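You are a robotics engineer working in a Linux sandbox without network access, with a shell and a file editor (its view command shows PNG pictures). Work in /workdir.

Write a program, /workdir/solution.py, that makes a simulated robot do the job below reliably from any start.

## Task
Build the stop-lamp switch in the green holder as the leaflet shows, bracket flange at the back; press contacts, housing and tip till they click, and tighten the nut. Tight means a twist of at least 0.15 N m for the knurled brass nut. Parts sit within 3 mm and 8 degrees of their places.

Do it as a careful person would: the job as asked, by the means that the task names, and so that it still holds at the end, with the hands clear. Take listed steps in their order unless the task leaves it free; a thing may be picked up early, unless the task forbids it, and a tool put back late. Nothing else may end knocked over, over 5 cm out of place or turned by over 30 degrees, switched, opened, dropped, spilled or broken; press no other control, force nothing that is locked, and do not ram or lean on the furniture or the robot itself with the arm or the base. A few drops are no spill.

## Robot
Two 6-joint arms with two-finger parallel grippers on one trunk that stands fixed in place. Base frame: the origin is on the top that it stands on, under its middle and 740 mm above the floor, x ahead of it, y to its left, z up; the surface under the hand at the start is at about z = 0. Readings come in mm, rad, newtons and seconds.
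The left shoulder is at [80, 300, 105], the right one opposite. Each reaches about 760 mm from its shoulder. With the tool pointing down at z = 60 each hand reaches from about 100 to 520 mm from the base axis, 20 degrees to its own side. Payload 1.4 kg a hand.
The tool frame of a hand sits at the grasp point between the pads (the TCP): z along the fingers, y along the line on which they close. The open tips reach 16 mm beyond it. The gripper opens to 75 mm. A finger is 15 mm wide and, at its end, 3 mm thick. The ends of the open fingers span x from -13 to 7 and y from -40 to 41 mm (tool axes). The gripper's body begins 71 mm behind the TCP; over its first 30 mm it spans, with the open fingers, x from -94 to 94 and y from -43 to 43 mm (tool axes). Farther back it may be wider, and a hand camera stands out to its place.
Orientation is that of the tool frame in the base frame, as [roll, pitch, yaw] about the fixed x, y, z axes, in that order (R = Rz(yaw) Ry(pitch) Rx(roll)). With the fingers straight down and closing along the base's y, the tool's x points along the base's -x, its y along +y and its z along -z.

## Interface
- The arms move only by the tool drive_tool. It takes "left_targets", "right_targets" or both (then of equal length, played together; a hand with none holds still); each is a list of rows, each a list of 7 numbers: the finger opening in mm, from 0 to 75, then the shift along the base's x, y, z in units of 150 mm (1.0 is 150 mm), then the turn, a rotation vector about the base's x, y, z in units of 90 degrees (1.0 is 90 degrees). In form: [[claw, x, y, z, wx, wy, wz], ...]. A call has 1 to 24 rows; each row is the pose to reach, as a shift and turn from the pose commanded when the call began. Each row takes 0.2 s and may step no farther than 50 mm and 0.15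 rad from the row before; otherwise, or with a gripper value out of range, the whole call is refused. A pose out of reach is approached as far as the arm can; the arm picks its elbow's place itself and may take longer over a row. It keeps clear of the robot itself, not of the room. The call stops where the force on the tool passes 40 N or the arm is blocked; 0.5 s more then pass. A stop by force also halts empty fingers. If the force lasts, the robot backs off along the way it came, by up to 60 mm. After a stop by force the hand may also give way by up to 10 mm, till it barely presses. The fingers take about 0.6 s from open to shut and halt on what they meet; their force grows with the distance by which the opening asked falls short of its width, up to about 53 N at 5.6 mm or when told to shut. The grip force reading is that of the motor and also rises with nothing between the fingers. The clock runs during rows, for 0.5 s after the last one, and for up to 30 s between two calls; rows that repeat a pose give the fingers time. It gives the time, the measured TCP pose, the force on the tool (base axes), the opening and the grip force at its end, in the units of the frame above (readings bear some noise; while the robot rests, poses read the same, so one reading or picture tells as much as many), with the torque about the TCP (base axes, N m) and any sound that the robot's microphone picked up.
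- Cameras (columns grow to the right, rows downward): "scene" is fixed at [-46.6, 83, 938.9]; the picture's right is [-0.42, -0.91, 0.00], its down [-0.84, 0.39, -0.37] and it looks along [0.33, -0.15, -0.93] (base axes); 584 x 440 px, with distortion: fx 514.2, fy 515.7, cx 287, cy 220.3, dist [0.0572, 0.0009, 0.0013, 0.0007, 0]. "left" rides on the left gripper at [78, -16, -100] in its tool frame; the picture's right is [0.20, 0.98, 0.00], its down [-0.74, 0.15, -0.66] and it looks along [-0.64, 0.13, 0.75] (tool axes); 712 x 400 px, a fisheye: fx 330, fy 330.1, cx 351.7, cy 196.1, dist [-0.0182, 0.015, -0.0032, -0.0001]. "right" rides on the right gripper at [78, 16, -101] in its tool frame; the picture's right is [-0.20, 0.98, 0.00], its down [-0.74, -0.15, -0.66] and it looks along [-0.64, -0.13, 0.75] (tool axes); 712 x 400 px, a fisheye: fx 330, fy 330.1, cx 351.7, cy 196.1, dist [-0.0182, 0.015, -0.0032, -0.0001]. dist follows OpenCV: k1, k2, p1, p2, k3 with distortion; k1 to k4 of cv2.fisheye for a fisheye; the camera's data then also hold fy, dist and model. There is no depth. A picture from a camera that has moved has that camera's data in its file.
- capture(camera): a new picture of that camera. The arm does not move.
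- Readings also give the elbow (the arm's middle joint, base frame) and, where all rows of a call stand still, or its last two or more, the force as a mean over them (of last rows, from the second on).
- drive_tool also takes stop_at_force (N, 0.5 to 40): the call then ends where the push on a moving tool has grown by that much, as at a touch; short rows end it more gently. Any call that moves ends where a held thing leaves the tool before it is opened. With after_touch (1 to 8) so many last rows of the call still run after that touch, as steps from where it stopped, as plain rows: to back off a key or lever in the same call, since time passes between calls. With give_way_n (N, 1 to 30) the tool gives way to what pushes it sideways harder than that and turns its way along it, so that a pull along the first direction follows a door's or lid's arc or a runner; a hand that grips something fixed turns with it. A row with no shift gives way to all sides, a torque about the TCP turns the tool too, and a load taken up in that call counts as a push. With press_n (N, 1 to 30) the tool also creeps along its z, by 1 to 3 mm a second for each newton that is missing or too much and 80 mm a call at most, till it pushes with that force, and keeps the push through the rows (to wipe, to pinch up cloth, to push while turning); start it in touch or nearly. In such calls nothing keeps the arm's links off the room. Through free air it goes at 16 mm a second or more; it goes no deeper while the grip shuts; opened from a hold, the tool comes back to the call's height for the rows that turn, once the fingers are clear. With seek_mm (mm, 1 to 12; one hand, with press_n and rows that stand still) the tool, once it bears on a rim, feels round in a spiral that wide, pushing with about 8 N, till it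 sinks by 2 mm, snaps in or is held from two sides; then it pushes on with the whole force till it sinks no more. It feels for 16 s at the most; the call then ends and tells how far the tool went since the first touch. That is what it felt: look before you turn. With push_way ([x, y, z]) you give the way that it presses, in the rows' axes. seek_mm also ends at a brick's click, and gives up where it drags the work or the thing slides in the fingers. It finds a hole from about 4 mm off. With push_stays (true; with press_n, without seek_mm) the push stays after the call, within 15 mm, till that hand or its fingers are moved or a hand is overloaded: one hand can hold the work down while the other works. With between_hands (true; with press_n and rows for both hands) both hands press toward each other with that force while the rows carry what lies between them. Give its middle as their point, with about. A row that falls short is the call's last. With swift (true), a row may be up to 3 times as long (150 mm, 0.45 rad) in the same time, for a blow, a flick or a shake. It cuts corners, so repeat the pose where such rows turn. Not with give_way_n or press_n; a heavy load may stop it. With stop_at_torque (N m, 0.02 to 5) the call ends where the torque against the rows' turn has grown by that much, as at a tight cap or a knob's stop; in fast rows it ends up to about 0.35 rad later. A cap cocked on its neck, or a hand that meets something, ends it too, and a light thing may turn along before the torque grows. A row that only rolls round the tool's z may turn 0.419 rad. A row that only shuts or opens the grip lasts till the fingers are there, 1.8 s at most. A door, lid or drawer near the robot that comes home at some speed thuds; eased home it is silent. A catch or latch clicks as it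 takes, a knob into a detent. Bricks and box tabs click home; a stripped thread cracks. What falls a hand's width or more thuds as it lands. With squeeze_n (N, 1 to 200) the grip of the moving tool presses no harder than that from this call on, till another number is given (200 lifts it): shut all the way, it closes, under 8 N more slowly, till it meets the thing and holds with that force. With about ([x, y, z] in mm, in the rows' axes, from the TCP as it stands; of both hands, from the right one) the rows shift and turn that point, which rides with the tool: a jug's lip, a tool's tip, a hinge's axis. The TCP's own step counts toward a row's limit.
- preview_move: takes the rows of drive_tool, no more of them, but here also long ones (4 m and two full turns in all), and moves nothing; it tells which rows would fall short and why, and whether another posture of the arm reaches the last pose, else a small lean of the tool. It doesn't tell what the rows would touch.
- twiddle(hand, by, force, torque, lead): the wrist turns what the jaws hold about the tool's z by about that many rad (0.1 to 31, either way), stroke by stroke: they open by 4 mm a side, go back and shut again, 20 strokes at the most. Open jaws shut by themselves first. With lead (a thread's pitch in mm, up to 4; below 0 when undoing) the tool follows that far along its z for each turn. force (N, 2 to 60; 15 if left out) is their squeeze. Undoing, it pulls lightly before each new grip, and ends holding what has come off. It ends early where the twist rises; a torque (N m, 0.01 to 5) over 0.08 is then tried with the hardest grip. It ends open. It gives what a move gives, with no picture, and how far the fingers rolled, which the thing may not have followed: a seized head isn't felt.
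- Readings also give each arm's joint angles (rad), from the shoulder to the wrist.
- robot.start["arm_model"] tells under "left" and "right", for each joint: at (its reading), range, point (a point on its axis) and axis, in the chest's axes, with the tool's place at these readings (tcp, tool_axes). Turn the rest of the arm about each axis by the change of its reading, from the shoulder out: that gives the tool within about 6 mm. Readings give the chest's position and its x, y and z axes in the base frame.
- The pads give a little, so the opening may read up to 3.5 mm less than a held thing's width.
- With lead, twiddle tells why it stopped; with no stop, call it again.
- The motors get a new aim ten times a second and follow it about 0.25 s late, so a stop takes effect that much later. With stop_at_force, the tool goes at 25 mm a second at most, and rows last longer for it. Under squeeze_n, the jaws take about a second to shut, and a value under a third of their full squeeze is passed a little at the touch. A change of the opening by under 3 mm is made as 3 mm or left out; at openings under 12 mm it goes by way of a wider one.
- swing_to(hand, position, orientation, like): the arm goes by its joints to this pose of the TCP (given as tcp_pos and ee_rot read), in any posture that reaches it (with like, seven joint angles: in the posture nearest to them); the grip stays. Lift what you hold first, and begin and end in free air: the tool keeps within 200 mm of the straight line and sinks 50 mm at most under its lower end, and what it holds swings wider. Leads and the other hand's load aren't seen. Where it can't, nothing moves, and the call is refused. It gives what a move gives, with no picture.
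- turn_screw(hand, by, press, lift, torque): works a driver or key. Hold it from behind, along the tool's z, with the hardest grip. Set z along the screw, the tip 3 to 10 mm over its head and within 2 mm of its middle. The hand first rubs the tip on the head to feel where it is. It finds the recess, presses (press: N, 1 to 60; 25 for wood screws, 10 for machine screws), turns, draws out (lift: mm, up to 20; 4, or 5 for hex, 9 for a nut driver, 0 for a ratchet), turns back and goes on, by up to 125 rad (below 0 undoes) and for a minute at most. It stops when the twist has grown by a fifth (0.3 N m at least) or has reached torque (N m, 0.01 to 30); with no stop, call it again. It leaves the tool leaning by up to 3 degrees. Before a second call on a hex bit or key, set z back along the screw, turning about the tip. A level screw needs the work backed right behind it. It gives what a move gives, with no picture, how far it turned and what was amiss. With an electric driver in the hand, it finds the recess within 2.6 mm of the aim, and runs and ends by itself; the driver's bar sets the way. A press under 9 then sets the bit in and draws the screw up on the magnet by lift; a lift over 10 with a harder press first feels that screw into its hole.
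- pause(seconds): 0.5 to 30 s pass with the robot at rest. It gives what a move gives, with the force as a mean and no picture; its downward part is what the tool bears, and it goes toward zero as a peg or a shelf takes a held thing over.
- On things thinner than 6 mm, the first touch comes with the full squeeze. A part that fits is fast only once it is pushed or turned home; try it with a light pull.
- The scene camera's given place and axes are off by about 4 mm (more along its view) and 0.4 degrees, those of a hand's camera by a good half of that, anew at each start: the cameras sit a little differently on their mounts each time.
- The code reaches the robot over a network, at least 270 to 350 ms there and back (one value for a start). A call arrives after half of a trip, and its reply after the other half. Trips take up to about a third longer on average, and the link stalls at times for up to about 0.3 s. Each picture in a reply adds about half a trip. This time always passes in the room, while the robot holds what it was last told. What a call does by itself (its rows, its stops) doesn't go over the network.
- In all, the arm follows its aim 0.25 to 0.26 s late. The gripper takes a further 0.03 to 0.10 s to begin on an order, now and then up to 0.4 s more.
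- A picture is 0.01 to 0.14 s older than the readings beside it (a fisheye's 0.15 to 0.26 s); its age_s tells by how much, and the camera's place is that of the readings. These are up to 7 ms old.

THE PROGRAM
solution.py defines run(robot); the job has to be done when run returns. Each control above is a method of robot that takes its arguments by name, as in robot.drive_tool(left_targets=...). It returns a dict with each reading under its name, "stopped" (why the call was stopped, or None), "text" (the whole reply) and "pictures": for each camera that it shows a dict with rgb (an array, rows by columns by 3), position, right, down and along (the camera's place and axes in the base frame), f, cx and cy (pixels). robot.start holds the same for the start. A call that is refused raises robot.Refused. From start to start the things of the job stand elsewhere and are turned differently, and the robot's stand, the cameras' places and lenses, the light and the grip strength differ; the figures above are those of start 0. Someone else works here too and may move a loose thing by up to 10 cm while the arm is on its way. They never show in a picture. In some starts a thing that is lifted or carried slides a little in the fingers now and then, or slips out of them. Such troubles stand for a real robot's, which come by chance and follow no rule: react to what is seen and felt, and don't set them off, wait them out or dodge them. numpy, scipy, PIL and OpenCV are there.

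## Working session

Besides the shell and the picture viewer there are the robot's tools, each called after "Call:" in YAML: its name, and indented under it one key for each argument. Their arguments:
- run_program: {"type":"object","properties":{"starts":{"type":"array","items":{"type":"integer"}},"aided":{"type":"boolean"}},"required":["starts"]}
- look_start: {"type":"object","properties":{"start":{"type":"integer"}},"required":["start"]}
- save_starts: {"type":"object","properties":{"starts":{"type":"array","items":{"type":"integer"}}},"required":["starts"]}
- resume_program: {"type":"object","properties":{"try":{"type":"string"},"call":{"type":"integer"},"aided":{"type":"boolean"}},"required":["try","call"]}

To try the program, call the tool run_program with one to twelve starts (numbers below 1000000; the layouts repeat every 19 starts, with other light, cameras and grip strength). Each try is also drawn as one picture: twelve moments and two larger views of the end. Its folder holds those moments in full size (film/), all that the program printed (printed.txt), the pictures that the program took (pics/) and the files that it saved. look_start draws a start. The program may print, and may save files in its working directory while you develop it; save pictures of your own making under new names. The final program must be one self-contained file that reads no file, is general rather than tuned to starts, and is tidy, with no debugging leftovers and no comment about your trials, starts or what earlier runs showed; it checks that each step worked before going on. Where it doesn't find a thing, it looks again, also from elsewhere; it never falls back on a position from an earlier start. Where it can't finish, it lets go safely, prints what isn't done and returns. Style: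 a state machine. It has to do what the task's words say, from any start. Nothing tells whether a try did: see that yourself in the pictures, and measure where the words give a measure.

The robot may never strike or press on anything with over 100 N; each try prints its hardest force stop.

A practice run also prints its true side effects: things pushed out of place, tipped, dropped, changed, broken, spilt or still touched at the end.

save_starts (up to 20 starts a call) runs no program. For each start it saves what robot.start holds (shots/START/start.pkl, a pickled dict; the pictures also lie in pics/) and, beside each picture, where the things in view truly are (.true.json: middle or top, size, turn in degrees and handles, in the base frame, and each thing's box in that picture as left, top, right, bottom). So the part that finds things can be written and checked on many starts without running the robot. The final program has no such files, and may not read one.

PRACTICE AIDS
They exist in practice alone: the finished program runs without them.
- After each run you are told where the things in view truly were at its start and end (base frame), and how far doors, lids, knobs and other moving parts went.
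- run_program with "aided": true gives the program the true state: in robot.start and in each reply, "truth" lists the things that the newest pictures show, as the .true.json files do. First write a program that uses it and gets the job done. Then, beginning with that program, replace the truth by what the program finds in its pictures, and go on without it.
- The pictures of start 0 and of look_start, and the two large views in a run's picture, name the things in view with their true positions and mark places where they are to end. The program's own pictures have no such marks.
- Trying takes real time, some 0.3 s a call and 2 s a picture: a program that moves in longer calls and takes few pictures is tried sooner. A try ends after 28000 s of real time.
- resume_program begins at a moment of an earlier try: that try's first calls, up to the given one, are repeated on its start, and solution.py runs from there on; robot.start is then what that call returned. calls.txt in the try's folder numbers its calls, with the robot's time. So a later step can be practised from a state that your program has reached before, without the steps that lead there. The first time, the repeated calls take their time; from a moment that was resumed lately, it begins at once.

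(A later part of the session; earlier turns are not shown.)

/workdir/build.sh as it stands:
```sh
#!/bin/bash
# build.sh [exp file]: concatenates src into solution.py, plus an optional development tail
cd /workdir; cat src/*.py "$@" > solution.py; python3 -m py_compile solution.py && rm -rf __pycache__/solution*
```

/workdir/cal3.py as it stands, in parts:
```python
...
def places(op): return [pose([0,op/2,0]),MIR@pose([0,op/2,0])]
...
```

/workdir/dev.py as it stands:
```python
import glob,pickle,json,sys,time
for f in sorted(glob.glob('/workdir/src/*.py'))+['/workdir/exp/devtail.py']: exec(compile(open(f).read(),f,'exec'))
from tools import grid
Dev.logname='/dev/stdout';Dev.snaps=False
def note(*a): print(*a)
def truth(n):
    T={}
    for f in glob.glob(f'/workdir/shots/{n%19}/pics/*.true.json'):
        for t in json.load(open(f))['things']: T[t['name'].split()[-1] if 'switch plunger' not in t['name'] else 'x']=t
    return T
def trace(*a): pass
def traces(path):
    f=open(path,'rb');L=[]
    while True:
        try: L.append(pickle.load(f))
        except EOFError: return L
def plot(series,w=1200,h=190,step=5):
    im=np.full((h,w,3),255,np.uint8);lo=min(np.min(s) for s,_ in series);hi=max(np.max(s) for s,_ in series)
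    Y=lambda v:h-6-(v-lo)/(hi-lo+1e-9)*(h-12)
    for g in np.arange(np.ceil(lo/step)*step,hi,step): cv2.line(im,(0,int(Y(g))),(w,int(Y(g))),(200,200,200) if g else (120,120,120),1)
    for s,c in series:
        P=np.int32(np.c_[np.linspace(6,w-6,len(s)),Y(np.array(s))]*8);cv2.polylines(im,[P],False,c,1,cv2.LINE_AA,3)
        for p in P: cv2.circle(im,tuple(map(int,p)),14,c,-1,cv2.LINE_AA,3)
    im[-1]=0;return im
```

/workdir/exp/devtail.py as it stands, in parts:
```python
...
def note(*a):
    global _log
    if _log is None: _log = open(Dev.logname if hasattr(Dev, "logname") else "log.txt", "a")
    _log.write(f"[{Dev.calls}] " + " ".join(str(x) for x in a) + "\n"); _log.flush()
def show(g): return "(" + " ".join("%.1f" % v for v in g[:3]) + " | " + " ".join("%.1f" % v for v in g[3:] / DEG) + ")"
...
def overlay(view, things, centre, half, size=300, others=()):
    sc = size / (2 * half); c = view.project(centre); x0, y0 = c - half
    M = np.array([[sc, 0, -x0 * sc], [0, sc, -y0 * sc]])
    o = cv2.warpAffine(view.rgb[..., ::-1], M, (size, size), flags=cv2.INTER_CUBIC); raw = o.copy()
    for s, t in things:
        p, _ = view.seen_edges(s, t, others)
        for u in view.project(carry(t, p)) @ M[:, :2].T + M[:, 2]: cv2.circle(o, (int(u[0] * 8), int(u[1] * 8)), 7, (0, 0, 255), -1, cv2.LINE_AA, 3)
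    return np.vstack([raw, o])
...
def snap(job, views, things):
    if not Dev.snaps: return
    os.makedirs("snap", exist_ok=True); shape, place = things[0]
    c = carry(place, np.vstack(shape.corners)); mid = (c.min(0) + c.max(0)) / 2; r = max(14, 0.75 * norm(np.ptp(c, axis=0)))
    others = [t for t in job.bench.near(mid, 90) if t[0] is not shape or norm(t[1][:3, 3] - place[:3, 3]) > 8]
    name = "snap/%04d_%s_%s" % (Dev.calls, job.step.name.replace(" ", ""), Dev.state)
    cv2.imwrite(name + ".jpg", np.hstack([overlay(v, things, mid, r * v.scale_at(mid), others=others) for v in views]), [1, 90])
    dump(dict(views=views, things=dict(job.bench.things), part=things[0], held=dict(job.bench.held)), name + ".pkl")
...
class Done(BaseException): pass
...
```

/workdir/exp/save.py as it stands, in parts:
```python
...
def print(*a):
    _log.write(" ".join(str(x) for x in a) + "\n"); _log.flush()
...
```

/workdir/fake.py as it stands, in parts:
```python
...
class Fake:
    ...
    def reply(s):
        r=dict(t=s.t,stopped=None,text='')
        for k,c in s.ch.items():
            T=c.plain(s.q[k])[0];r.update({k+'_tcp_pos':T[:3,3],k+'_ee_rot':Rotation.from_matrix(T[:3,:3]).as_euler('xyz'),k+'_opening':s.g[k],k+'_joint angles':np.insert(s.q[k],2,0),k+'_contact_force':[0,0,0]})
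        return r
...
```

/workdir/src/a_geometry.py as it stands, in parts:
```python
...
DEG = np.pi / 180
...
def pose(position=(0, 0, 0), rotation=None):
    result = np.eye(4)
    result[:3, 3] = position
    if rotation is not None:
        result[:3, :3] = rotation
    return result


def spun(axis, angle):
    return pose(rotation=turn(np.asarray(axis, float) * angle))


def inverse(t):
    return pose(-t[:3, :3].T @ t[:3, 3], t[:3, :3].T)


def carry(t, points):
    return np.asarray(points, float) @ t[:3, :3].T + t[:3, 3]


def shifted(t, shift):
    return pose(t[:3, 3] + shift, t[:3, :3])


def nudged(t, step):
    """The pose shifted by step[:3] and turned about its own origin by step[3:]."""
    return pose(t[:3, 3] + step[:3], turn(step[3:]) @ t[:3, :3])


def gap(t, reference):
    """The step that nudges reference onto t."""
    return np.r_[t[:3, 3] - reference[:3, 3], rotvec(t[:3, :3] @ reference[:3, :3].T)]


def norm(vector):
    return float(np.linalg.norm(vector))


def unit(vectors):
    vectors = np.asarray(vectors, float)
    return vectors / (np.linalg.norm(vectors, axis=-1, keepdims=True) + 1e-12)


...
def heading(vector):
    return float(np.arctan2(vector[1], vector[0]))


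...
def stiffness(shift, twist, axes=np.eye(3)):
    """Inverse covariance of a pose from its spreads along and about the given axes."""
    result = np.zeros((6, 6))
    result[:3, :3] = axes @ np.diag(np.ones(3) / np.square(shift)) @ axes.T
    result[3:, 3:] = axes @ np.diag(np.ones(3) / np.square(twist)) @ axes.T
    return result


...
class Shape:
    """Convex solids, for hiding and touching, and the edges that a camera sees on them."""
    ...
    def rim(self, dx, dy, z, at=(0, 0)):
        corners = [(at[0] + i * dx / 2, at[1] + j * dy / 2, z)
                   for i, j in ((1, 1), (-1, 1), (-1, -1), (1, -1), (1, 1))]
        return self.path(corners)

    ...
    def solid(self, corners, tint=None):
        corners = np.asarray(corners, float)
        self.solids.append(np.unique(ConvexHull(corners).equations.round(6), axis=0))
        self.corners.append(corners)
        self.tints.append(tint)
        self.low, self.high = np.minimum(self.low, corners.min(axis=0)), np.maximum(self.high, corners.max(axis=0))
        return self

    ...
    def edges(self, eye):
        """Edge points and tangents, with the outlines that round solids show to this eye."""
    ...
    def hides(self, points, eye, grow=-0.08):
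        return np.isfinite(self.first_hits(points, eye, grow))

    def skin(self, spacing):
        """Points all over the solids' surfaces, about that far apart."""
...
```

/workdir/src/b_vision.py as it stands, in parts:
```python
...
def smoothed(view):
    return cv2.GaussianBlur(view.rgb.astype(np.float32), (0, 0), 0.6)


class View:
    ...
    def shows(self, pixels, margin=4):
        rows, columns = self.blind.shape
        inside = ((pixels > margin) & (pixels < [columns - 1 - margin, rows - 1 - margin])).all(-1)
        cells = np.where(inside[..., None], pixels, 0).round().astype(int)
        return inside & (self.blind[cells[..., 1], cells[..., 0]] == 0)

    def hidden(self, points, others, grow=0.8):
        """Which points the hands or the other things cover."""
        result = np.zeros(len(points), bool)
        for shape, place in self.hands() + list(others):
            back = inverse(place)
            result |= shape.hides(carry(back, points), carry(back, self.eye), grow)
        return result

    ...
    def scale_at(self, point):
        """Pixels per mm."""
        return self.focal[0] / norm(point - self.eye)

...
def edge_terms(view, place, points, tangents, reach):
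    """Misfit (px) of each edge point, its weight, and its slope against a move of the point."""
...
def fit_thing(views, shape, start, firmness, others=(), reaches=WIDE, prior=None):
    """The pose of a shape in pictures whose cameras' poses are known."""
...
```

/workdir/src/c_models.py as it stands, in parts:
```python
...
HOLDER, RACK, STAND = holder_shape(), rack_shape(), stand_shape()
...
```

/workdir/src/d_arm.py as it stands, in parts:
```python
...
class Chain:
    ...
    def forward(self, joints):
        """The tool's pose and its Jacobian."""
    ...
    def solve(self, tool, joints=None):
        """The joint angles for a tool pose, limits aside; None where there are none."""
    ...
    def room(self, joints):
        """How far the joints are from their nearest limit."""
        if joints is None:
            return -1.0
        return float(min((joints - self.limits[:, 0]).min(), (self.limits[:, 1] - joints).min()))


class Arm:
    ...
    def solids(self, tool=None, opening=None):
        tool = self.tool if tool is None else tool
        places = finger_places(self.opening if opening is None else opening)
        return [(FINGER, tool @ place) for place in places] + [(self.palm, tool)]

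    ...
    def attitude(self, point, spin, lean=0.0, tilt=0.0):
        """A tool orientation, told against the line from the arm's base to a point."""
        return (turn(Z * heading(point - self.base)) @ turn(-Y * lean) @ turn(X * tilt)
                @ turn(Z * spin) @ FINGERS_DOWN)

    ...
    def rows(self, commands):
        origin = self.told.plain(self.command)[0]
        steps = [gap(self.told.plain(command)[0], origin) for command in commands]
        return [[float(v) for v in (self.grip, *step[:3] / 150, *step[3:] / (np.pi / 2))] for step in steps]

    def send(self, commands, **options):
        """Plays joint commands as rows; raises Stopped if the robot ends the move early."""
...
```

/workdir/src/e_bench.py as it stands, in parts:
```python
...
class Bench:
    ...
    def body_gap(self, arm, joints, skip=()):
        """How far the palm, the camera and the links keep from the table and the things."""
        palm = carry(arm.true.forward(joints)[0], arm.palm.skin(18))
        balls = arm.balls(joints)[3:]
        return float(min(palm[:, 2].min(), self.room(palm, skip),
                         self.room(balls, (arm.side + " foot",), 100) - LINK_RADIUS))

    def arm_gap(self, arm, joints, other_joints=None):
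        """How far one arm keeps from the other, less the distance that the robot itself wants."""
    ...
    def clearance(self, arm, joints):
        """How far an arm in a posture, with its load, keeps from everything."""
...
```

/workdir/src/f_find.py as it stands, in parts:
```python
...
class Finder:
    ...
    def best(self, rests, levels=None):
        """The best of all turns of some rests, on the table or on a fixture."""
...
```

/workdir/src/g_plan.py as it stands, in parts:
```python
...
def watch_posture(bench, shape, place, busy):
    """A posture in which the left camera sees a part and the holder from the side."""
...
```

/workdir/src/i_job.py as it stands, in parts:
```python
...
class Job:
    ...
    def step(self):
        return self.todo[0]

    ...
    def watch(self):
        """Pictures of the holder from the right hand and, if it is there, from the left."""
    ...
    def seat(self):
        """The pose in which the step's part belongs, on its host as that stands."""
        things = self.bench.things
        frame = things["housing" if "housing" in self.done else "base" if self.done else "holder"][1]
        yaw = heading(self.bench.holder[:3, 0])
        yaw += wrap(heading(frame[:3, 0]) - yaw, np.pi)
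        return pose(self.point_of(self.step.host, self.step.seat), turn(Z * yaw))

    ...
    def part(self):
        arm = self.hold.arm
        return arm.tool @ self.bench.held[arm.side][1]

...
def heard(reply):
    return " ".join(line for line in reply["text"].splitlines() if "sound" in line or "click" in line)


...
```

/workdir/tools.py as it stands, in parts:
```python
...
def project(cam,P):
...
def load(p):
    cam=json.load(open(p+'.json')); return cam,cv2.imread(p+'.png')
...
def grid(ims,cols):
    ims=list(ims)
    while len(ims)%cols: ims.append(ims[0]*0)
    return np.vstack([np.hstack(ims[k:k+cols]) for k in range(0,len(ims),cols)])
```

View /workdir/v/a.png

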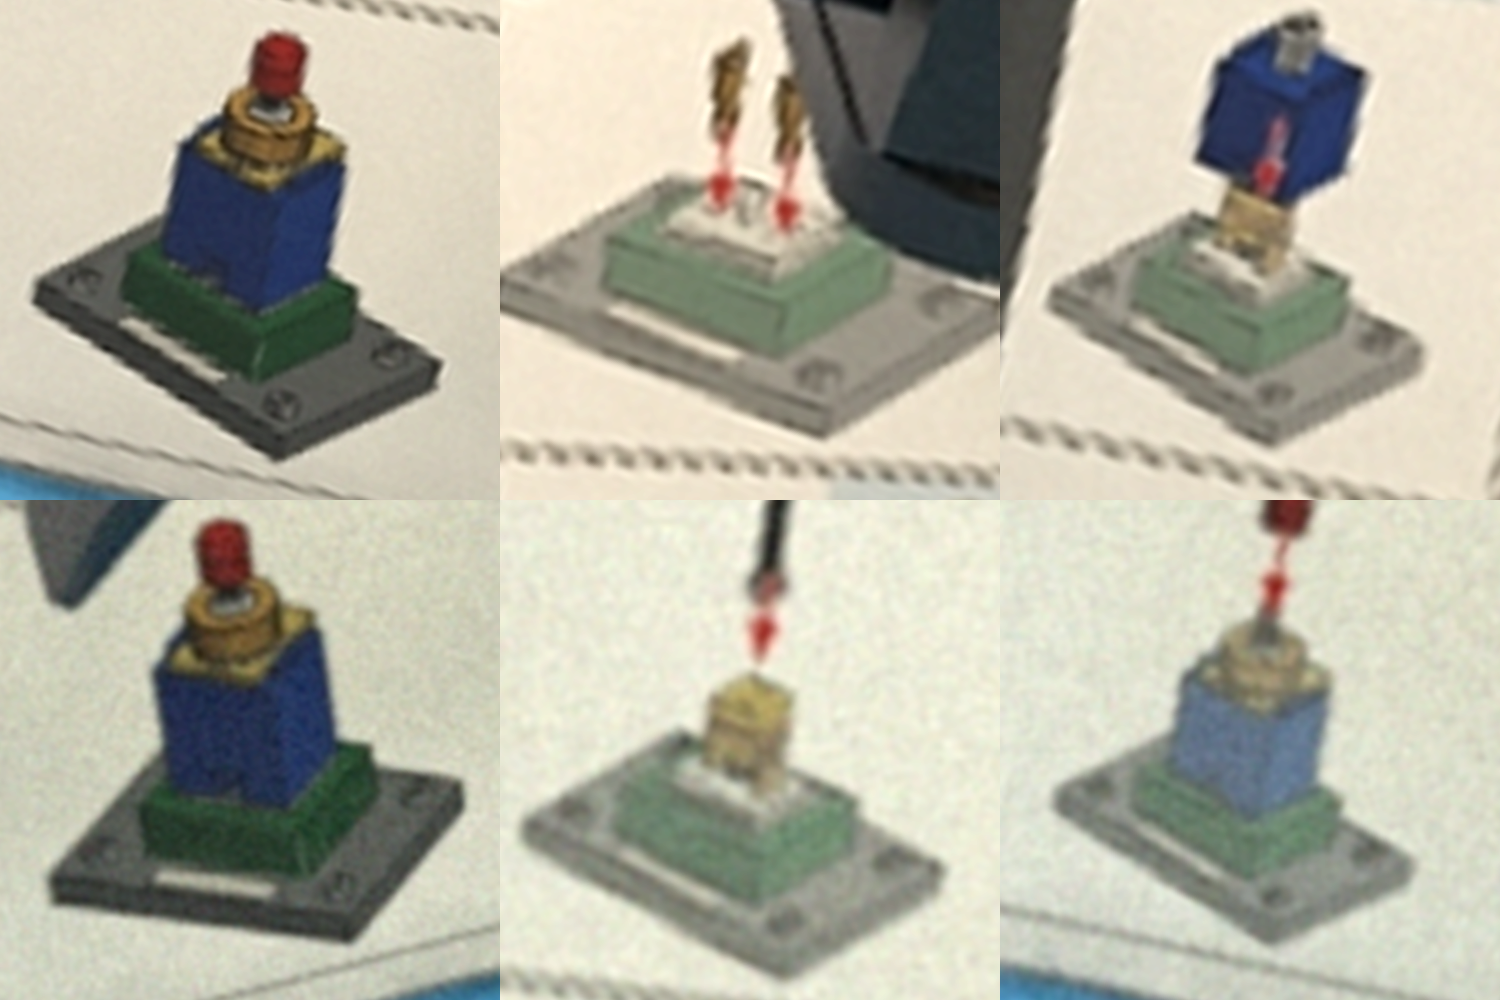

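```bash
cd /workdir && cat > t4.py <<'E'
from dev import *
d=load('runs/007_start0/ck/0068_base_survey.pkl'); job=d['job']; b=job.bench
H=b.holder; c=carry(H,[0,0,20])
vs=sorted([v for v in job.views if v.registered],key=lambda v:norm(v.eye-c))
vs=[v for v in vs if not v.hidden(c[None],()).any() and v.shows(v.project(c[None])).all()][:8]
from tools import grid
ims=[]
for v in vs:
    v.rgb=np.uint8((v.rgb/255.)**0.6*255)
    o=overlay(v,[],c,24*v.scale_at(c),size=380)[:380]
    el=np.degrees(np.arcsin(unit(v.eye-c)[2]));cv2.putText(o,'el%.0f'%el,(5,20),0,.6,(0,0,255),2)
    ims.append(o)
cv2.imwrite('v/a.png',grid(ims,4))
E
python3 t4.py
```

```text
(no output)
```

View /workdir/v/a.png

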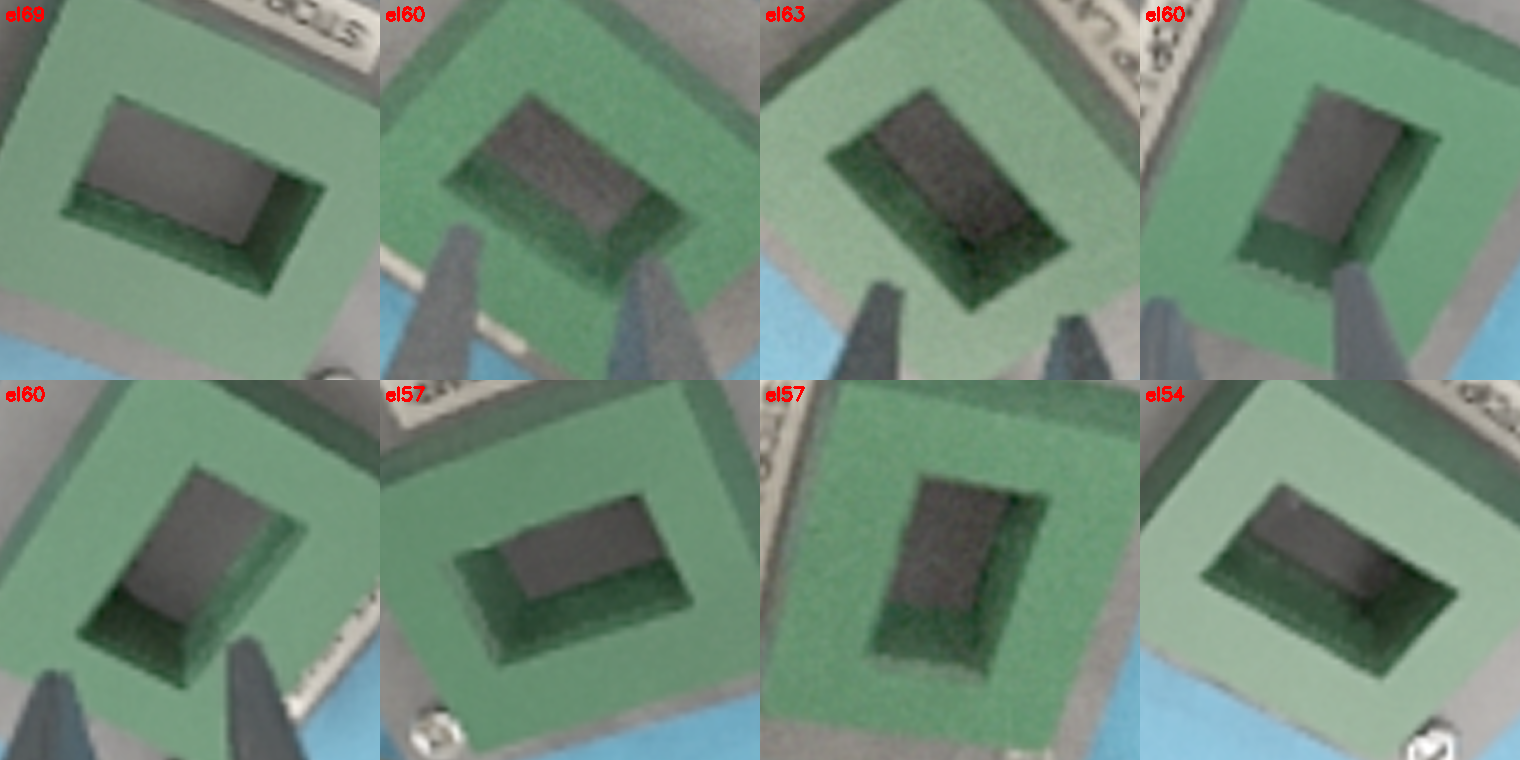

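```bash
cd /workdir && cat >> dev.py <<'E'
def bundle(make, p0, obs, free_pose=(0.6,0.01), it=6, reaches=(3,2.5,2,1.6,1.6,1.6), sd=1.0):
    """obs: list of (views, place, others); fits params of make(params)->Shape (same point count not needed)."""
    p=np.array(p0,float); places=[o[1] for o in obs]
    for reach in reaches:
        S=make(p); rows=[];rhs=[];n=len(p);N=n+6*len(obs)
        D=[]
        for k in range(n):
            q=p.copy();q[k]+=0.01;D.append(make(q))
        ag=[]
        for j,(views,_,others) in enumerate(obs):
            T=places[j]
            for v in views:
                eye=carry(inverse(T),v.eye);P,Tn=S.edges(eye)
                dP=[]
                for Sk in D:
                    Pk=Sk.edges(eye)[0]
                    if len(Pk)!=len(P): Pk=Pk[cKDTree(Pk).query(P)[1]];dd=(Pk-P)/0.01;dd[np.linalg.norm(dd,axis=1)>2]=0
                    else: dd=(Pk-P)/0.01
                    dP.append(dd)
                keep=~S.hides(P,eye)&v.shows(v.project(carry(T,P)))&~v.hidden(carry(T,P),others)
                if keep.sum()<4: continue
                w,off,wt,sl,cl=edge_terms(v,T,P[keep],Tn[keep],reach)
                R=np.zeros((len(w),N))
                for k in range(n): R[:,k]=((dP[k][keep]@T[:3,:3].T)*sl).sum(1)
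                R[:,n+6*j:n+6*j+6]=np.c_[sl,np.cross(w-T[:3,3],sl)]
                s=np.sqrt(wt)/0.6;rows.append(R*s[:,None]);rhs.append(off*s);ag.append(np.mean(cl*(np.abs(off)<.8)))
        A=np.vstack(rows);b=np.concatenate(rhs);H=A.T@A;g=A.T@b
        H[:n,:n]+=np.eye(n)/sd**2;g[:n]-=(p-p0)/sd**2
        for j in range(len(obs)):
            F=free_pose if isinstance(free_pose,np.ndarray) else stiffness(*free_pose);s=slice(n+6*j,n+6*j+6);H[s,s]+=F;g[s]-=F@gap(places[j],obs[j][1])
        x=np.linalg.solve(H,g);p=p+x[:n];places=[nudged(T,x[n+6*j:n+6*j+6]) for j,T in enumerate(places)]
    print('params',p.round(2),'\n    sd',np.sqrt(np.diag(np.linalg.inv(H))[:n]).round(2),'agree %.2f'%np.mean(ag))
    return p,places
E
cat > t4.py <<'E'
from dev import *
d=load('runs/007_start0/ck/0068_base_survey.pkl'); job=d['job']; b=job.bench
H=b.holder; c=carry(H,[0,0,20])
vs=sorted([v for v in job.views if v.registered],key=lambda v:norm(v.eye-c))
vs=[v for v in vs if not v.hidden(c[None],()).any() and v.shows(v.project(c[None])).all()][:12]
for v in vs: v.rgb=np.uint8((v.rgb/255.)**0.6*255)
smoothed.cache_clear()
def make(p):
    s=Shape(1.0).rim(p[0],p[1],23).rim(p[2],p[3],8).rim(p[2],p[3],p[4])
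    for sx,sy in ((1,0),(-1,0),(0,1),(0,-1)):
        def P(dx,dy,z): return [((dx/2*sx if sx else t*20),(dy/2*sy if sy else t*24),z) for t in (-1,1)]
        s.solid(P(p[0],p[1],23)+P(p[2],p[3],p[4])+P(p[2],p[3],8)+P(40,48,8)+P(40,48,23))
    return s
p,pl=bundle(make,[16.75,28.7,13.5,25.5,18.5],[(vs,H,[])],(0.01,0.0001))
ims=[overlay(v,[(make(p),H)],c,24*v.scale_at(c),size=380) for v in vs[:4]]
cv2.imwrite('v/a.png',np.hstack(ims))
d=load('runs/007_start0/ck/0068_base_find.pkl');T=d['job'].bench.things['base'][1];c=carry(T,[0,0,12])
vs=sorted([v for v in job.views if not v.hidden(c[None],()).any() and v.shows(v.project(c[None])).all()],key=lambda v:unit(v.eye-c)[2]+norm(v.eye-c)/300)[:8]
ims=[overlay(v,[],c,26*v.scale_at(c),size=380)[:380] for v in vs]
cv2.imwrite('v/b.png',grid(ims,4))
E
python3 t4.py
```

```text
params [16.74 28.55 14.69 26.63 19.74] 
    sd [0.04 0.05 0.06 0.1  0.13] agree 0.75
```

View /workdir/v/b.png

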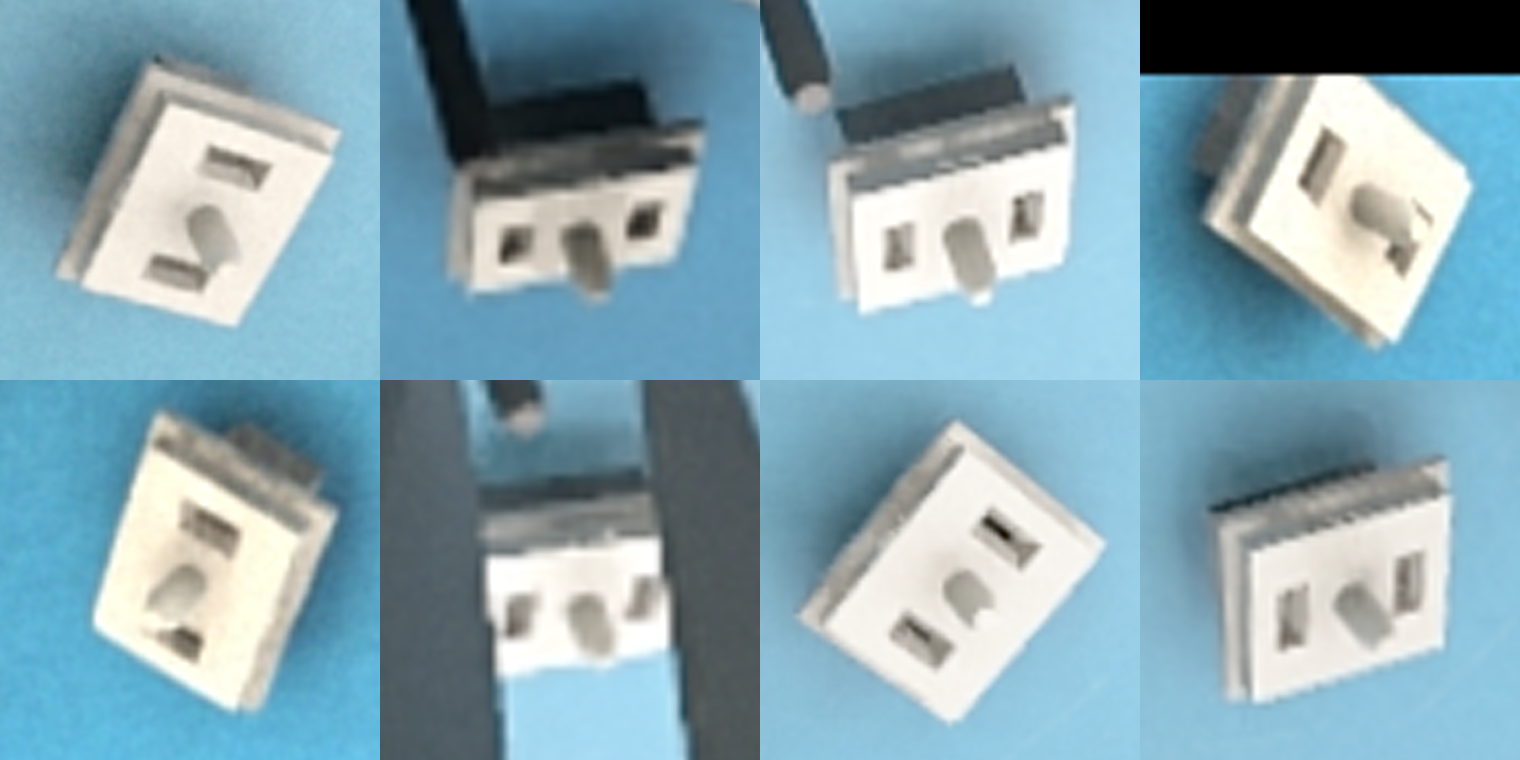

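```bash
cd /workdir && cat > exp/cfg.py <<'E'
resume = "/workdir/runs/007_start0/ck/0339_base_release.pkl"
def hook(job):
    b = job.bench; arm = b.right
    rest = arm.command
    for force in (2,4,6,8,11,14,17,20):
        command = rest + arm.load(-force * Z)
        arm.send([(arm.command + command) / 2, command, command, command])
        note("press", force, arm.force, show(gap(job.part(), job.seat() @ job.hold.twin)), heard(arm.reply))
    note(arm.reply["text"])
    job.watching=False
    v=job.watch(); snap(job,v,[(job.step.kind.shape,job.part())])
    raise Done()
E
./build.sh exp/devtail.py
```

```text
(no output)
```

Call:
resume_program:
  try: "007_start0"
  call: 339

```text
start 0: the program ran to its end; ended at 665 s after 9 calls; force stops 0; side effects: sl base is still touched; picture: runs/011_start0/film.png
truly, at the start (base frame, mm): white terminal base middle [326.0, 42.0, 14.0], turned -48.0 degrees; steel spring middle [312.0, -24.0, 7.0], turned 172.0 degrees; yellow slider middle [349.0, -142.0, 8.0], turned -131.0 degrees; black plunger middle [297.0, -14.0, 20.0], turned -107.0 degrees; pedal bracket middle [216.0, -108.0, 2.0], turned 18.0 degrees; steel washer middle [265.0, -223.0, 6.0], turned -98.0 degrees; blue switch housing middle [300.0, -320.0, 26.0], turned 179.0 degrees; knurled brass nut middle [157.0, -307.0, 5.0], turned -72.0 degrees; red rubber tip middle [428.0, -273.0, 6.0], turned 157.0 degrees; fifth switch plunger middle [405.0, 286.0, 31.0], slid to 0.0 (shut 0.0, open 8.0); white door switch middle [402.0, 287.0, 8.0], turned -20.0 degrees; sixth switch plunger middle [406.0, 225.0, 31.0], slid to 0.0 (shut 0.0, open 8.0); third switch plunger middle [325.0, 286.0, 31.0], slid to 0.0 (shut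 0.0, open 8.0); white door switch middle [402.0, 224.0, 8.0], turned 7.0 degrees; white door switch middle [322.0, 287.0, 8.0], turned -20.0 degrees; fourth switch plunger middle [326.0, 224.0, 31.0], slid to 0.0 (shut 0.0, open 8.0)
truly, at the end (base frame, mm): white terminal base middle [318.0, -80.0, 34.0], turned 91.0 degrees; steel spring middle [312.0, -24.0, 7.0], turned 172.0 degrees; yellow slider middle [349.0, -142.0, 8.0], turned -131.0 degrees; black plunger middle [297.0, -14.0, 20.0], turned -107.0 degrees; pedal bracket middle [216.0, -108.0, 2.0], turned 18.0 degrees; steel washer middle [265.0, -223.0, 6.0], turned -98.0 degrees; brass contact middle [263.0, 97.0, 20.0], turned -90.0 degrees; knurled brass nut middle [157.0, -307.0, 5.0], turned -72.0 degrees; first switch plunger middle [246.0, 289.0, 31.0], slid to 0.0 (shut 0.0, open 8.0); white door switch middle [242.0, 289.0, 8.0], turned 13.0 degrees; third switch plunger middle [325.0, 286.0, 31.0], slid to 0.0 (shut 0.0, open 8.0); white door switch middle [322.0, 287.0, 8.0], turned -20.0 degrees; second switch plunger middle [246.0, 224.0, 31.0], slid to 0.0 (shut 0.0, open 8.0); white door switch middle [242.0, 224.0, 8.0], turned 1.0 degrees; fourth switch plunger middle [326.0, 224.0, 31.0], slid to 0.0 (shut 0.0, open 8.0); white door switch middle [322.0, 224.0, 8.0], turned -4.0 degrees
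truly, parts that move: fifth switch plunger slides from 0 (shut) to 8 (open) mm: 0 at the start, 0 to 0 on the way, 0 at the end; sixth switch plunger slides from 0 (shut) to 8 (open) mm: 0 at the start, 0 to 0 on the way, 0 at the end; third switch plunger slides from 0 (shut) to 8 (open) mm: 0 at the start, 0 to 0 on the way, 0 at the end; fourth switch plunger slides from 0 (shut) to 8 (open) mm: 0 at the start, 0 to 0 on the way, 0 at the end; first switch plunger slides from 0 (shut) to 8 (open) mm: 0 at the start, 0 to 0 on the way, 0 at the end; second switch plunger slides from 0 (shut) to 8 (open) mm: 0 at the start, 0 to 0 on the way, 0 at the end
```

```bash
cd /workdir && cat runs/011_start0/log.txt; ls runs/011_start0/snap; cp runs/011_start0/snap/*.jpg v/a.jpg
```

```text
[340] press 2 [-0.4  0.8  6.8] (-0.4 -0.4 6.7 | -0.4 -0.1 0.2) 
[341] press 4 [-0.2  1.7  6.9] (-0.3 -0.2 5.8 | -0.5 -0.2 0.2) 
[342] press 6 [-1.9 -0.8  6.2] (-0.0 -0.5 5.3 | -0.5 -0.1 0.1) 
[343] press 8 [-0.4  0.9  6.2] (0.6 0.8 3.9 | -0.0 -0.4 0.2) 
[344] press 11 [-1.7 -0.9  5.7] (0.5 1.1 2.5 | -0.0 -0.3 0.1) 
[345] press 14 [ 1.6  3.1 10.9] (0.4 1.7 2.1 | 0.2 -0.4 0.2) 
[346] press 17 [-0.1  3.  13.2] (0.5 1.1 1.7 | 0.2 -0.3 0.2) 
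[347] press 20 [-1.9 -0.8 12.3] (-0.0 1.7 1.2 | 0.2 -0.2 0.2) 
[347] t: 664.2
left_tcp_pos: [251.1, 367.0, 125.1]
left_ee_rot: [-3.093, -0.023, -2.796]
left_contact_force: [0.8, -0.6, 1.0]
left_mean force: [0.28, 0.12, -0.25]
left_wrist_torque: [-0.04, -0.01, 0.04]
left_opening: 14.2
left_gripper_force: 0.0
left_joint angles: [-0.372, -0.077, 0.0, 1.904, 1.337, 1.522, -0.026]
left_elbow: [60.0, 300.1, 367.9]
right_tcp_pos: [313.6, -71.8, 38.9]
right_ee_rot: [-3.119, 0.035, -1.595]
right_contact_force: [-1.9, -0.8, 12.3]
right_mean force: [-1.57, -1.68, 12.78]
right_wrist_torque: [-0.07, 0.11, 0.0]
right_opening: 27.5
right_gripper_force: 26.4
right_joint angles: [0.815, 0.391, 0.0, 1.696, 1.014, 1.564, -0.731]
right_elbow: [143.0, -212.0, 349.0]
right joints allow a turn about the tool's z of: [2.967, -1.222]
chest position: [-0.1, -0.1, 104.9]
chest axes: [[1.0, 0.0, 0.0001], [0.0, 1.0, 0.0], [-0.0001, 0.0, 1.0]]
[348] register right 1 0.89 421 (-0.4 -0.1 1.8 | -0.0 -0.4 0.0)
0348_base_.jpg
0348_base_.pkl
```

View /workdir/runs/011_start0/film.png

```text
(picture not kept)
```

```bash
cd /workdir && cat > t4.py <<'E'
from dev import *
ims=[]
for f,dz in (('runs/007_start0/snap/0329_base_insert.pkl',0),('runs/011_start0/snap/0348_base_.pkl',6),('runs/007_start0/snap/0342_base_check.pkl',7)):
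    d=load(f);v=d['views'][0];H=d['things']['holder'][1];S,T=d['part']
    T=shifted(T,dz*Z);best=None
    for sh in itertools.product((-1.5,0,1.5),(-2,0,2)):
        fit=fit_thing([v],S,shifted(T,[sh[0],sh[1],0]),stiffness(3,0.1))
        if best is None or fit.agreement>best.agreement: best=fit
    print(round(best.agreement,2),show(gap(inverse(H)@best.pose,spun(Z,np.pi if (inverse(H)@best.pose)[0,0]<0 else 0))))
    c=carry(H,[0,0,28]);v.rgb=np.uint8((v.rgb/255.)**0.6*255)
    ims.append(overlay(v,[(S,best.pose),(HOLDER,H)],c,28*v.scale_at(c),size=520))
cv2.imwrite('v/a.png',np.hstack(ims))
E
python3 t4.py
```

```text
0.76 (2.0 -1.4 31.9 | -2.9 -0.8 0.2)
0.51 (-1.1 0.9 19.6 | -3.3 1.7 1.5)
0.54 (0.2 -0.2 16.2 | -8.7 0.6 0.6)
```

View /workdir/v/a.png

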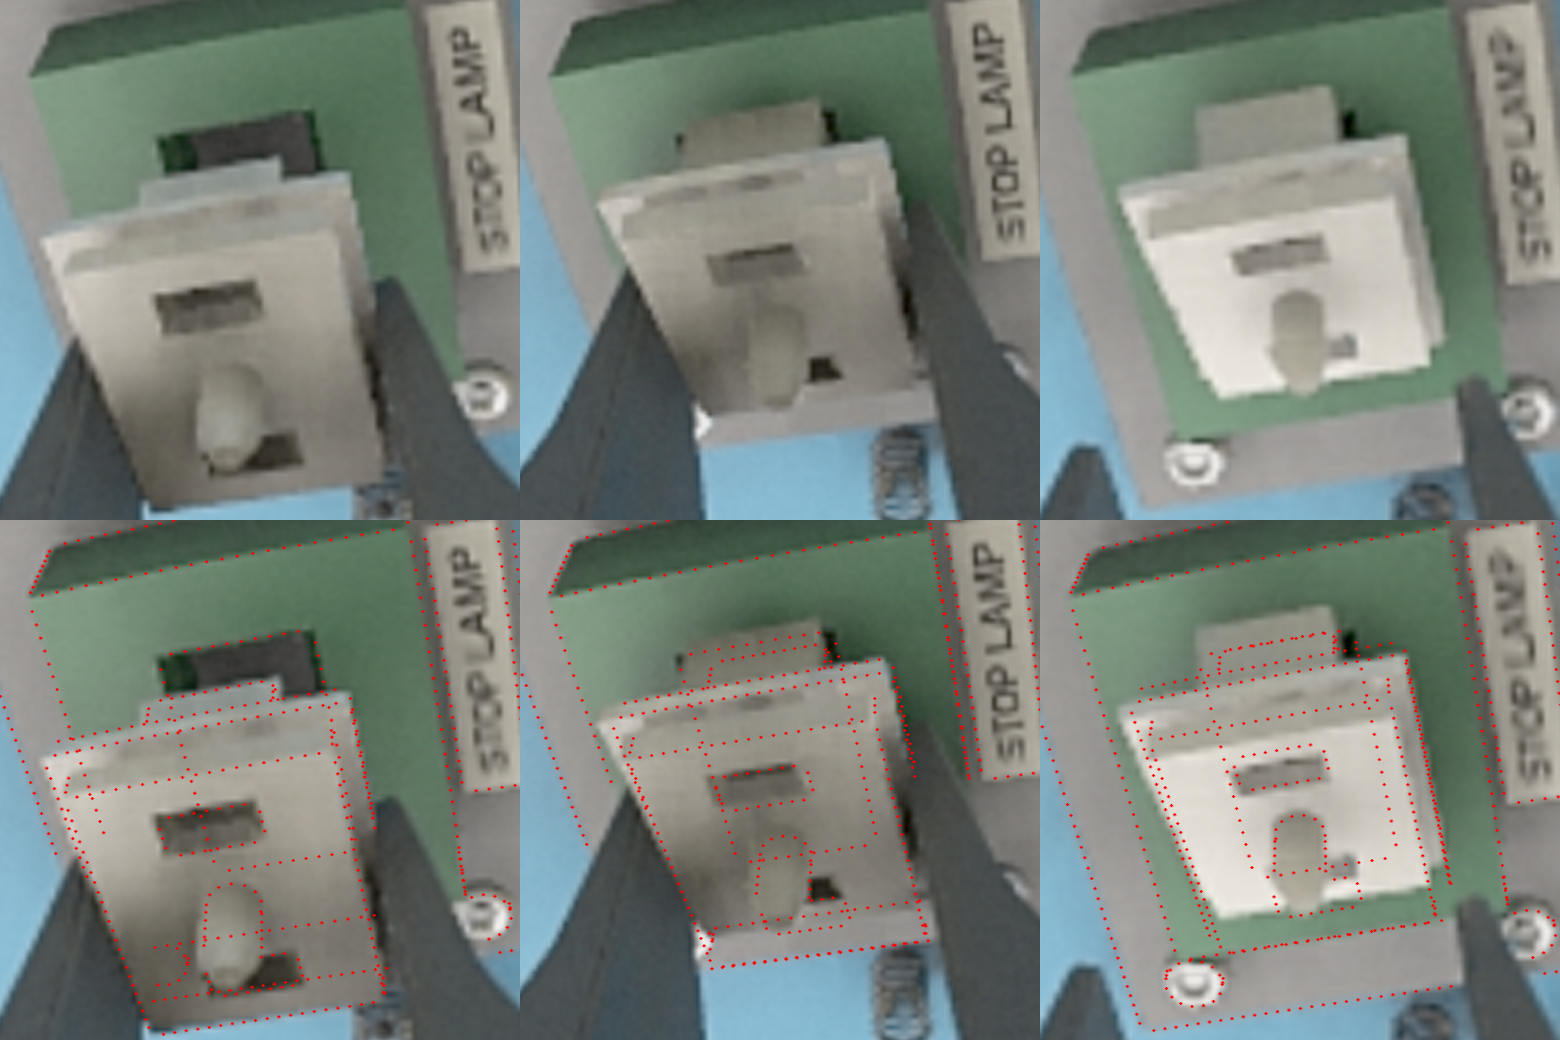

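```bash
cd /workdir && cat > t4.py <<'E'
from dev import *
import collections
d=load('runs/007_start0/ck/0313_base_align.pkl'); job=d['job']; b=job.bench; hold=job.hold
R,L=b.right,b.left
busy=[R.reach(shifted(hold.tool,l*Z)) for l in (hold.site.lift,0)]
R.read=busy[0]-R.bias
t=time.time();q=watch_posture(b,job.step.kind.shape,shifted(hold.place,hold.site.lift*Z),busy);print(q,time.time()-t)
target=carry(hold.place,[0,0,25]);arm=L
print(target,arm.base)
toward=heading(arm.base-target)
for dist in (175,225,275):
  for e in (16,26,36,46,56):
    row=[]
    for a in range(-75,46,15):
        eye=target+dist*np.array([np.cos(toward+a*DEG)*np.cos(e*DEG),np.sin(toward+a*DEG)*np.cos(e*DEG),np.sin(e*DEG)])
        C=collections.Counter()
        for lean,spin in itertools.product(np.arange(-10,91,12)*DEG,np.array([0,-35,35,-70,70,-100,100])*DEG):
            rot=arm.attitude(eye,spin,lean);s=(rot@arm.mount[:3,:3]).T@unit(target-eye)
            if not(abs(s[0])<.62 and -0.4<s[1]<-0.1+0.6*abs(s[0]) and s[2]>0): continue
            C['s']+=1
            q=arm.reach(pose(eye-rot@arm.mount[:3,3],rot))
            if q is None: continue
            C['r']+=1
            if b.clearance(arm,q)<10: continue
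            C['c']+=1
        row.append('%d/%d/%d'%(C['s'],C['r'],C['c']))
    print(dist,e,'  '.join('%-8s'%r for r in row))
E
python3 t4.py
```

```text
None 4.127813816070557
[320.16 -81.67  36.  ] [ 60.  300.   64.1]
175 16 0/0/0     0/0/0     1/1/0     9/9/0     17/16/0   9/9/0     16/15/0   10/10/0   1/1/0   
175 26 0/0/0     1/1/0     4/4/0     14/14/0   16/16/0   8/8/0     17/16/0   17/17/0   4/4/0   
175 36 2/1/0     4/3/0     8/8/0     16/16/0   16/16/0   9/9/0     17/17/0   22/22/0   11/10/0 
175 46 7/4/0     11/7/0    15/13/0   19/18/0   11/11/0   9/9/0     13/12/0   22/22/0   17/15/0 
175 56 11/6/0    13/8/0    17/12/0   15/11/0   9/4/0     10/5/0    10/6/0    21/14/0   20/15/0 
225 16 0/0/0     0/0/0     0/0/0     5/5/0     17/16/0   9/9/0     17/16/0   6/6/0     0/0/0   
225 26 1/0/0     1/1/0     1/1/0     11/11/0   17/17/0   8/8/0     19/19/1   12/12/0   3/3/0   
225 36 2/0/0     2/2/0     6/5/0     14/14/0   17/17/0   9/9/1     20/20/0   19/19/0   8/8/0   
225 46 7/3/0     8/5/0     14/11/0   19/17/0   12/11/0   9/8/0     15/14/0   21/20/0   16/12/0 
225 56 10/4/0    12/7/0    15/9/0    15/10/0   9/4/0     10/4/0    11/6/0    20/13/0   19/13/0 
275 16 0/0/0     0/0/0     0/0/0     2/2/0     14/14/2   9/9/3     18/17/8   4/4/2     0/0/0   
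275 26 1/0/0     1/1/0     1/1/0     4/4/0     18/18/2   8/8/2     18/18/4   5/5/0     1/1/0   
275 36 2/0/0     2/1/0     4/3/0     16/16/0   17/17/2   9/9/2     20/20/2   12/12/0   6/6/0   
275 46 6/3/0     7/4/0     11/8/0    16/13/0   14/12/1   9/8/0     16/15/0   21/18/0   15/10/0 
275 56 9/3/0     12/5/0    14/7/0    15/7/0    8/3/0     10/2/0    12/4/0    22/15/0   19/11/0 
```

```bash
cd /workdir && cat > t4.py <<'E'
from dev import *
import collections
d=load('runs/007_start0/ck/0313_base_align.pkl'); job=d['job']; b=job.bench; hold=job.hold
R,L=b.right,b.left
busy=[R.reach(shifted(hold.tool,l*Z)) for l in (hold.site.lift,0)]
R.read=busy[0]-R.bias
target=carry(hold.place,[0,0,25]);arm=L
print(arm.opening,arm.grip)
toward=heading(arm.base-target)
for dist in (175,200,225,250):
  for e in (10,20,30,40,50):
    row=[]
    for a in range(-30,61,15):
        eye=target+dist*np.array([np.cos(toward+a*DEG)*np.cos(e*DEG),np.sin(toward+a*DEG)*np.cos(e*DEG),np.sin(e*DEG)])
        best=(-99,)
        for lean,spin in itertools.product(np.arange(-10,91,12)*DEG,np.array([0,-35,35,-70,70,-100,100])*DEG):
            rot=arm.attitude(eye,spin,lean);s=(rot@arm.mount[:3,:3]).T@unit(target-eye)
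            if not(abs(s[0])<.72 and -0.42<s[1]<min(.35,-0.1+0.8*abs(s[0])) and s[2]>0): continue
            q=arm.reach(pose(eye-rot@arm.mount[:3,3],rot))
            if q is None: continue
            tool=arm.true.forward(q)[0];pts=np.vstack([carry(p,s_.skin(7)) for s_,p in arm.solids(tool,14)[:2]])
            c=(pts[:,2].min()-45,b.room(pts),b.body_gap(arm,q),b.arm_gap(arm,q))
            best=max(best,(min(c),'zrba'[int(np.argmin(c))],lean/DEG,spin/DEG))
        row.append('%.0f%s l%.0f s%.0f'%best if len(best)>1 else '-')
    print(dist,e,'  '.join('%-15s'%r for r in row))
E
python3 t4.py
```

```text
14.2 14.0
175 10 -26a l74 s-70    -17a l62 s-70    -17a l62 s-35    -7z l50 s-35     3a l74 s0        -26a l86 s35     -              
175 20 -22a l86 s-100   -6a l74 s-100    -23z l38 s-70    -6a l38 s-35     -7a l62 s0       -34a l50 s35     -33a l38 s35   
175 30 -25a l38 s-100   -5a l62 s-100    -14z l26 s-70    -16a l62 s100    -8a l26 s-35     -40a l2 s0       -49a l2 s35    
175 40 -26a l14 s-100   -11a l26 s-100   -18a l14 s-70    -21a l62 s100    -25a l50 s100    -44a l38 s100    -75a l38 s35   
175 50 -25a l14 s-100   -14a l14 s-100   -21a l86 s100    -35a l62 s100    -32a l50 s100    -43a l62 s100    -72a l26 s35   
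200 10 -26a l86 s-70    -8a l62 s-70     -3a l62 s-35     -3z l50 s-35     16a l62 s0       -20a l62 s35     -              
200 20 -20a l86 s-100   -2z l62 s-100    -14z l38 s-70    5z l38 s-35      16a l62 s0       -18a l38 s35     -40a l26 s35   
200 30 -21a l26 s-100   -1a l50 s-100    -1z l26 s-70     -11a l62 s100    -15z l50 s100    -40a l26 s100    -47a l2 s35    
200 40 -26a l2 s-100    -2a l2 s-100     -5a l14 s-70     -16a l50 s100    -23a l26 s100    -47a l26 s100    -60a l2 s100   
200 50 -32a l62 s-100   -9a l14 s-100    -26a l86 s100    -32a l74 s100    -29a l38 s100    -52a l74 s100    -52a l38 s35   
225 10 -14a l74 s-35    0a l62 s-70      7a l62 s-35      1z l50 s-35      8z l50 s0        -3a l74 s35      -              
225 20 -18a l86 s-100   6a l62 s-100     -0a l50 s-35     13z l38 s-35     22a l62 s0       -17a l38 s35     -38a l14 s35   
225 30 -9a l26 s0       2a l38 s-100     11z l26 s-70     2a l62 s100      -14a l50 s100    -28a l26 s100    -57a l2 s35    
225 40 -22a l2 s0       3a l2 s-100      -2a l2 s-70      -8a l50 s100     -14a l26 s100    -33a l26 s100    -47a l74 s70   
225 50 -37a l74 s-100   -7a l14 s-100    -20a l86 s100    -25a l50 s100    -23a l26 s100    -46a l62 s100    -47a l26 s35   
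250 10 -10a l86 s-70    4a l62 s-70      14a l62 s-35     24a l62 s0       7a l86 s35       6b l62 s35       -              
250 20 -18a l86 s-70    11a l62 s-100    6a l38 s-35      22z l38 s-35     13a l38 s0       -8a l50 s35      -39z l2 s35    
250 30 7a l26 s0        6a l26 s-100     24z l26 s-70     12a l26 s-35     -5a l74 s35      -17a l14 s100    -81a l14 s35   
250 40 -10a l2 s0       11a l2 s-100     5a l14 s-70      -5a l50 s100     -6a l14 s100     -35a l14 s100    -44a l74 s70   
250 50 -34a l26 s-100   -2a l14 s-100    -15a l74 s100    -20a l50 s100    -16a l14 s100    -48a l26 s100    -53a l26 s35   
```

```bash
cd /workdir && grep -l "brass contact" -r shots/*/pics/*.true.json | head -3; python3 - <<'E'
import json,glob
seen=set()
for f in glob.glob('/workdir/shots/*/pics/*.true.json'):
    for t in json.load(open(f))['things']:
        k=(t['name'],tuple(t.get('size',())))
        if k not in seen and 'switch plunger' not in t['name']: seen.add(k);print(k)
E
cat > t4.py <<'E'
from dev import *
obs=[]
for f in ('0344','0351','0358','0367'):
    d=load(f'runs/007_start0/snap/{f}_rightcontact_take.pkl');v=d['views'][0];S,T=d['part']
    obs.append(([v],T,[d['things']['rack']]))
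ims=[]
for (v,),T,o in obs:
    c=carry(T,[0,0,16]);ims.append(overlay(v,[(S,T)],c,15*v.scale_at(c),size=390,others=o))
cv2.imwrite('v/a.png',np.hstack(ims))
E
python3 t4.py
```

```text
shots/1/pics/000_left.true.json
shots/1/pics/000_right.true.json
shots/1/pics/000_scene.true.json
('white terminal base', (34.0, 28.0, 28.0))
('steel spring', (8.0, 8.0, 14.0))
('yellow slider', (15.0, 15.0, 16.0))
('black plunger', (11.0, 11.0, 41.0))
('pedal bracket', (26.0, 32.0, 22.0))
('steel washer', (23.0, 24.0, 2.0))
('brass contact', (1.0, 10.0, 28.0))
('blue switch housing', (34.0, 28.0, 51.0))
('knurled brass nut', (23.0, 24.0, 9.0))
('red rubber tip', (14.0, 14.0, 12.0))
('white door switch', (45.0, 18.0, 28.0))
('leaflet', (420.0, 193.0, 265.0))
```

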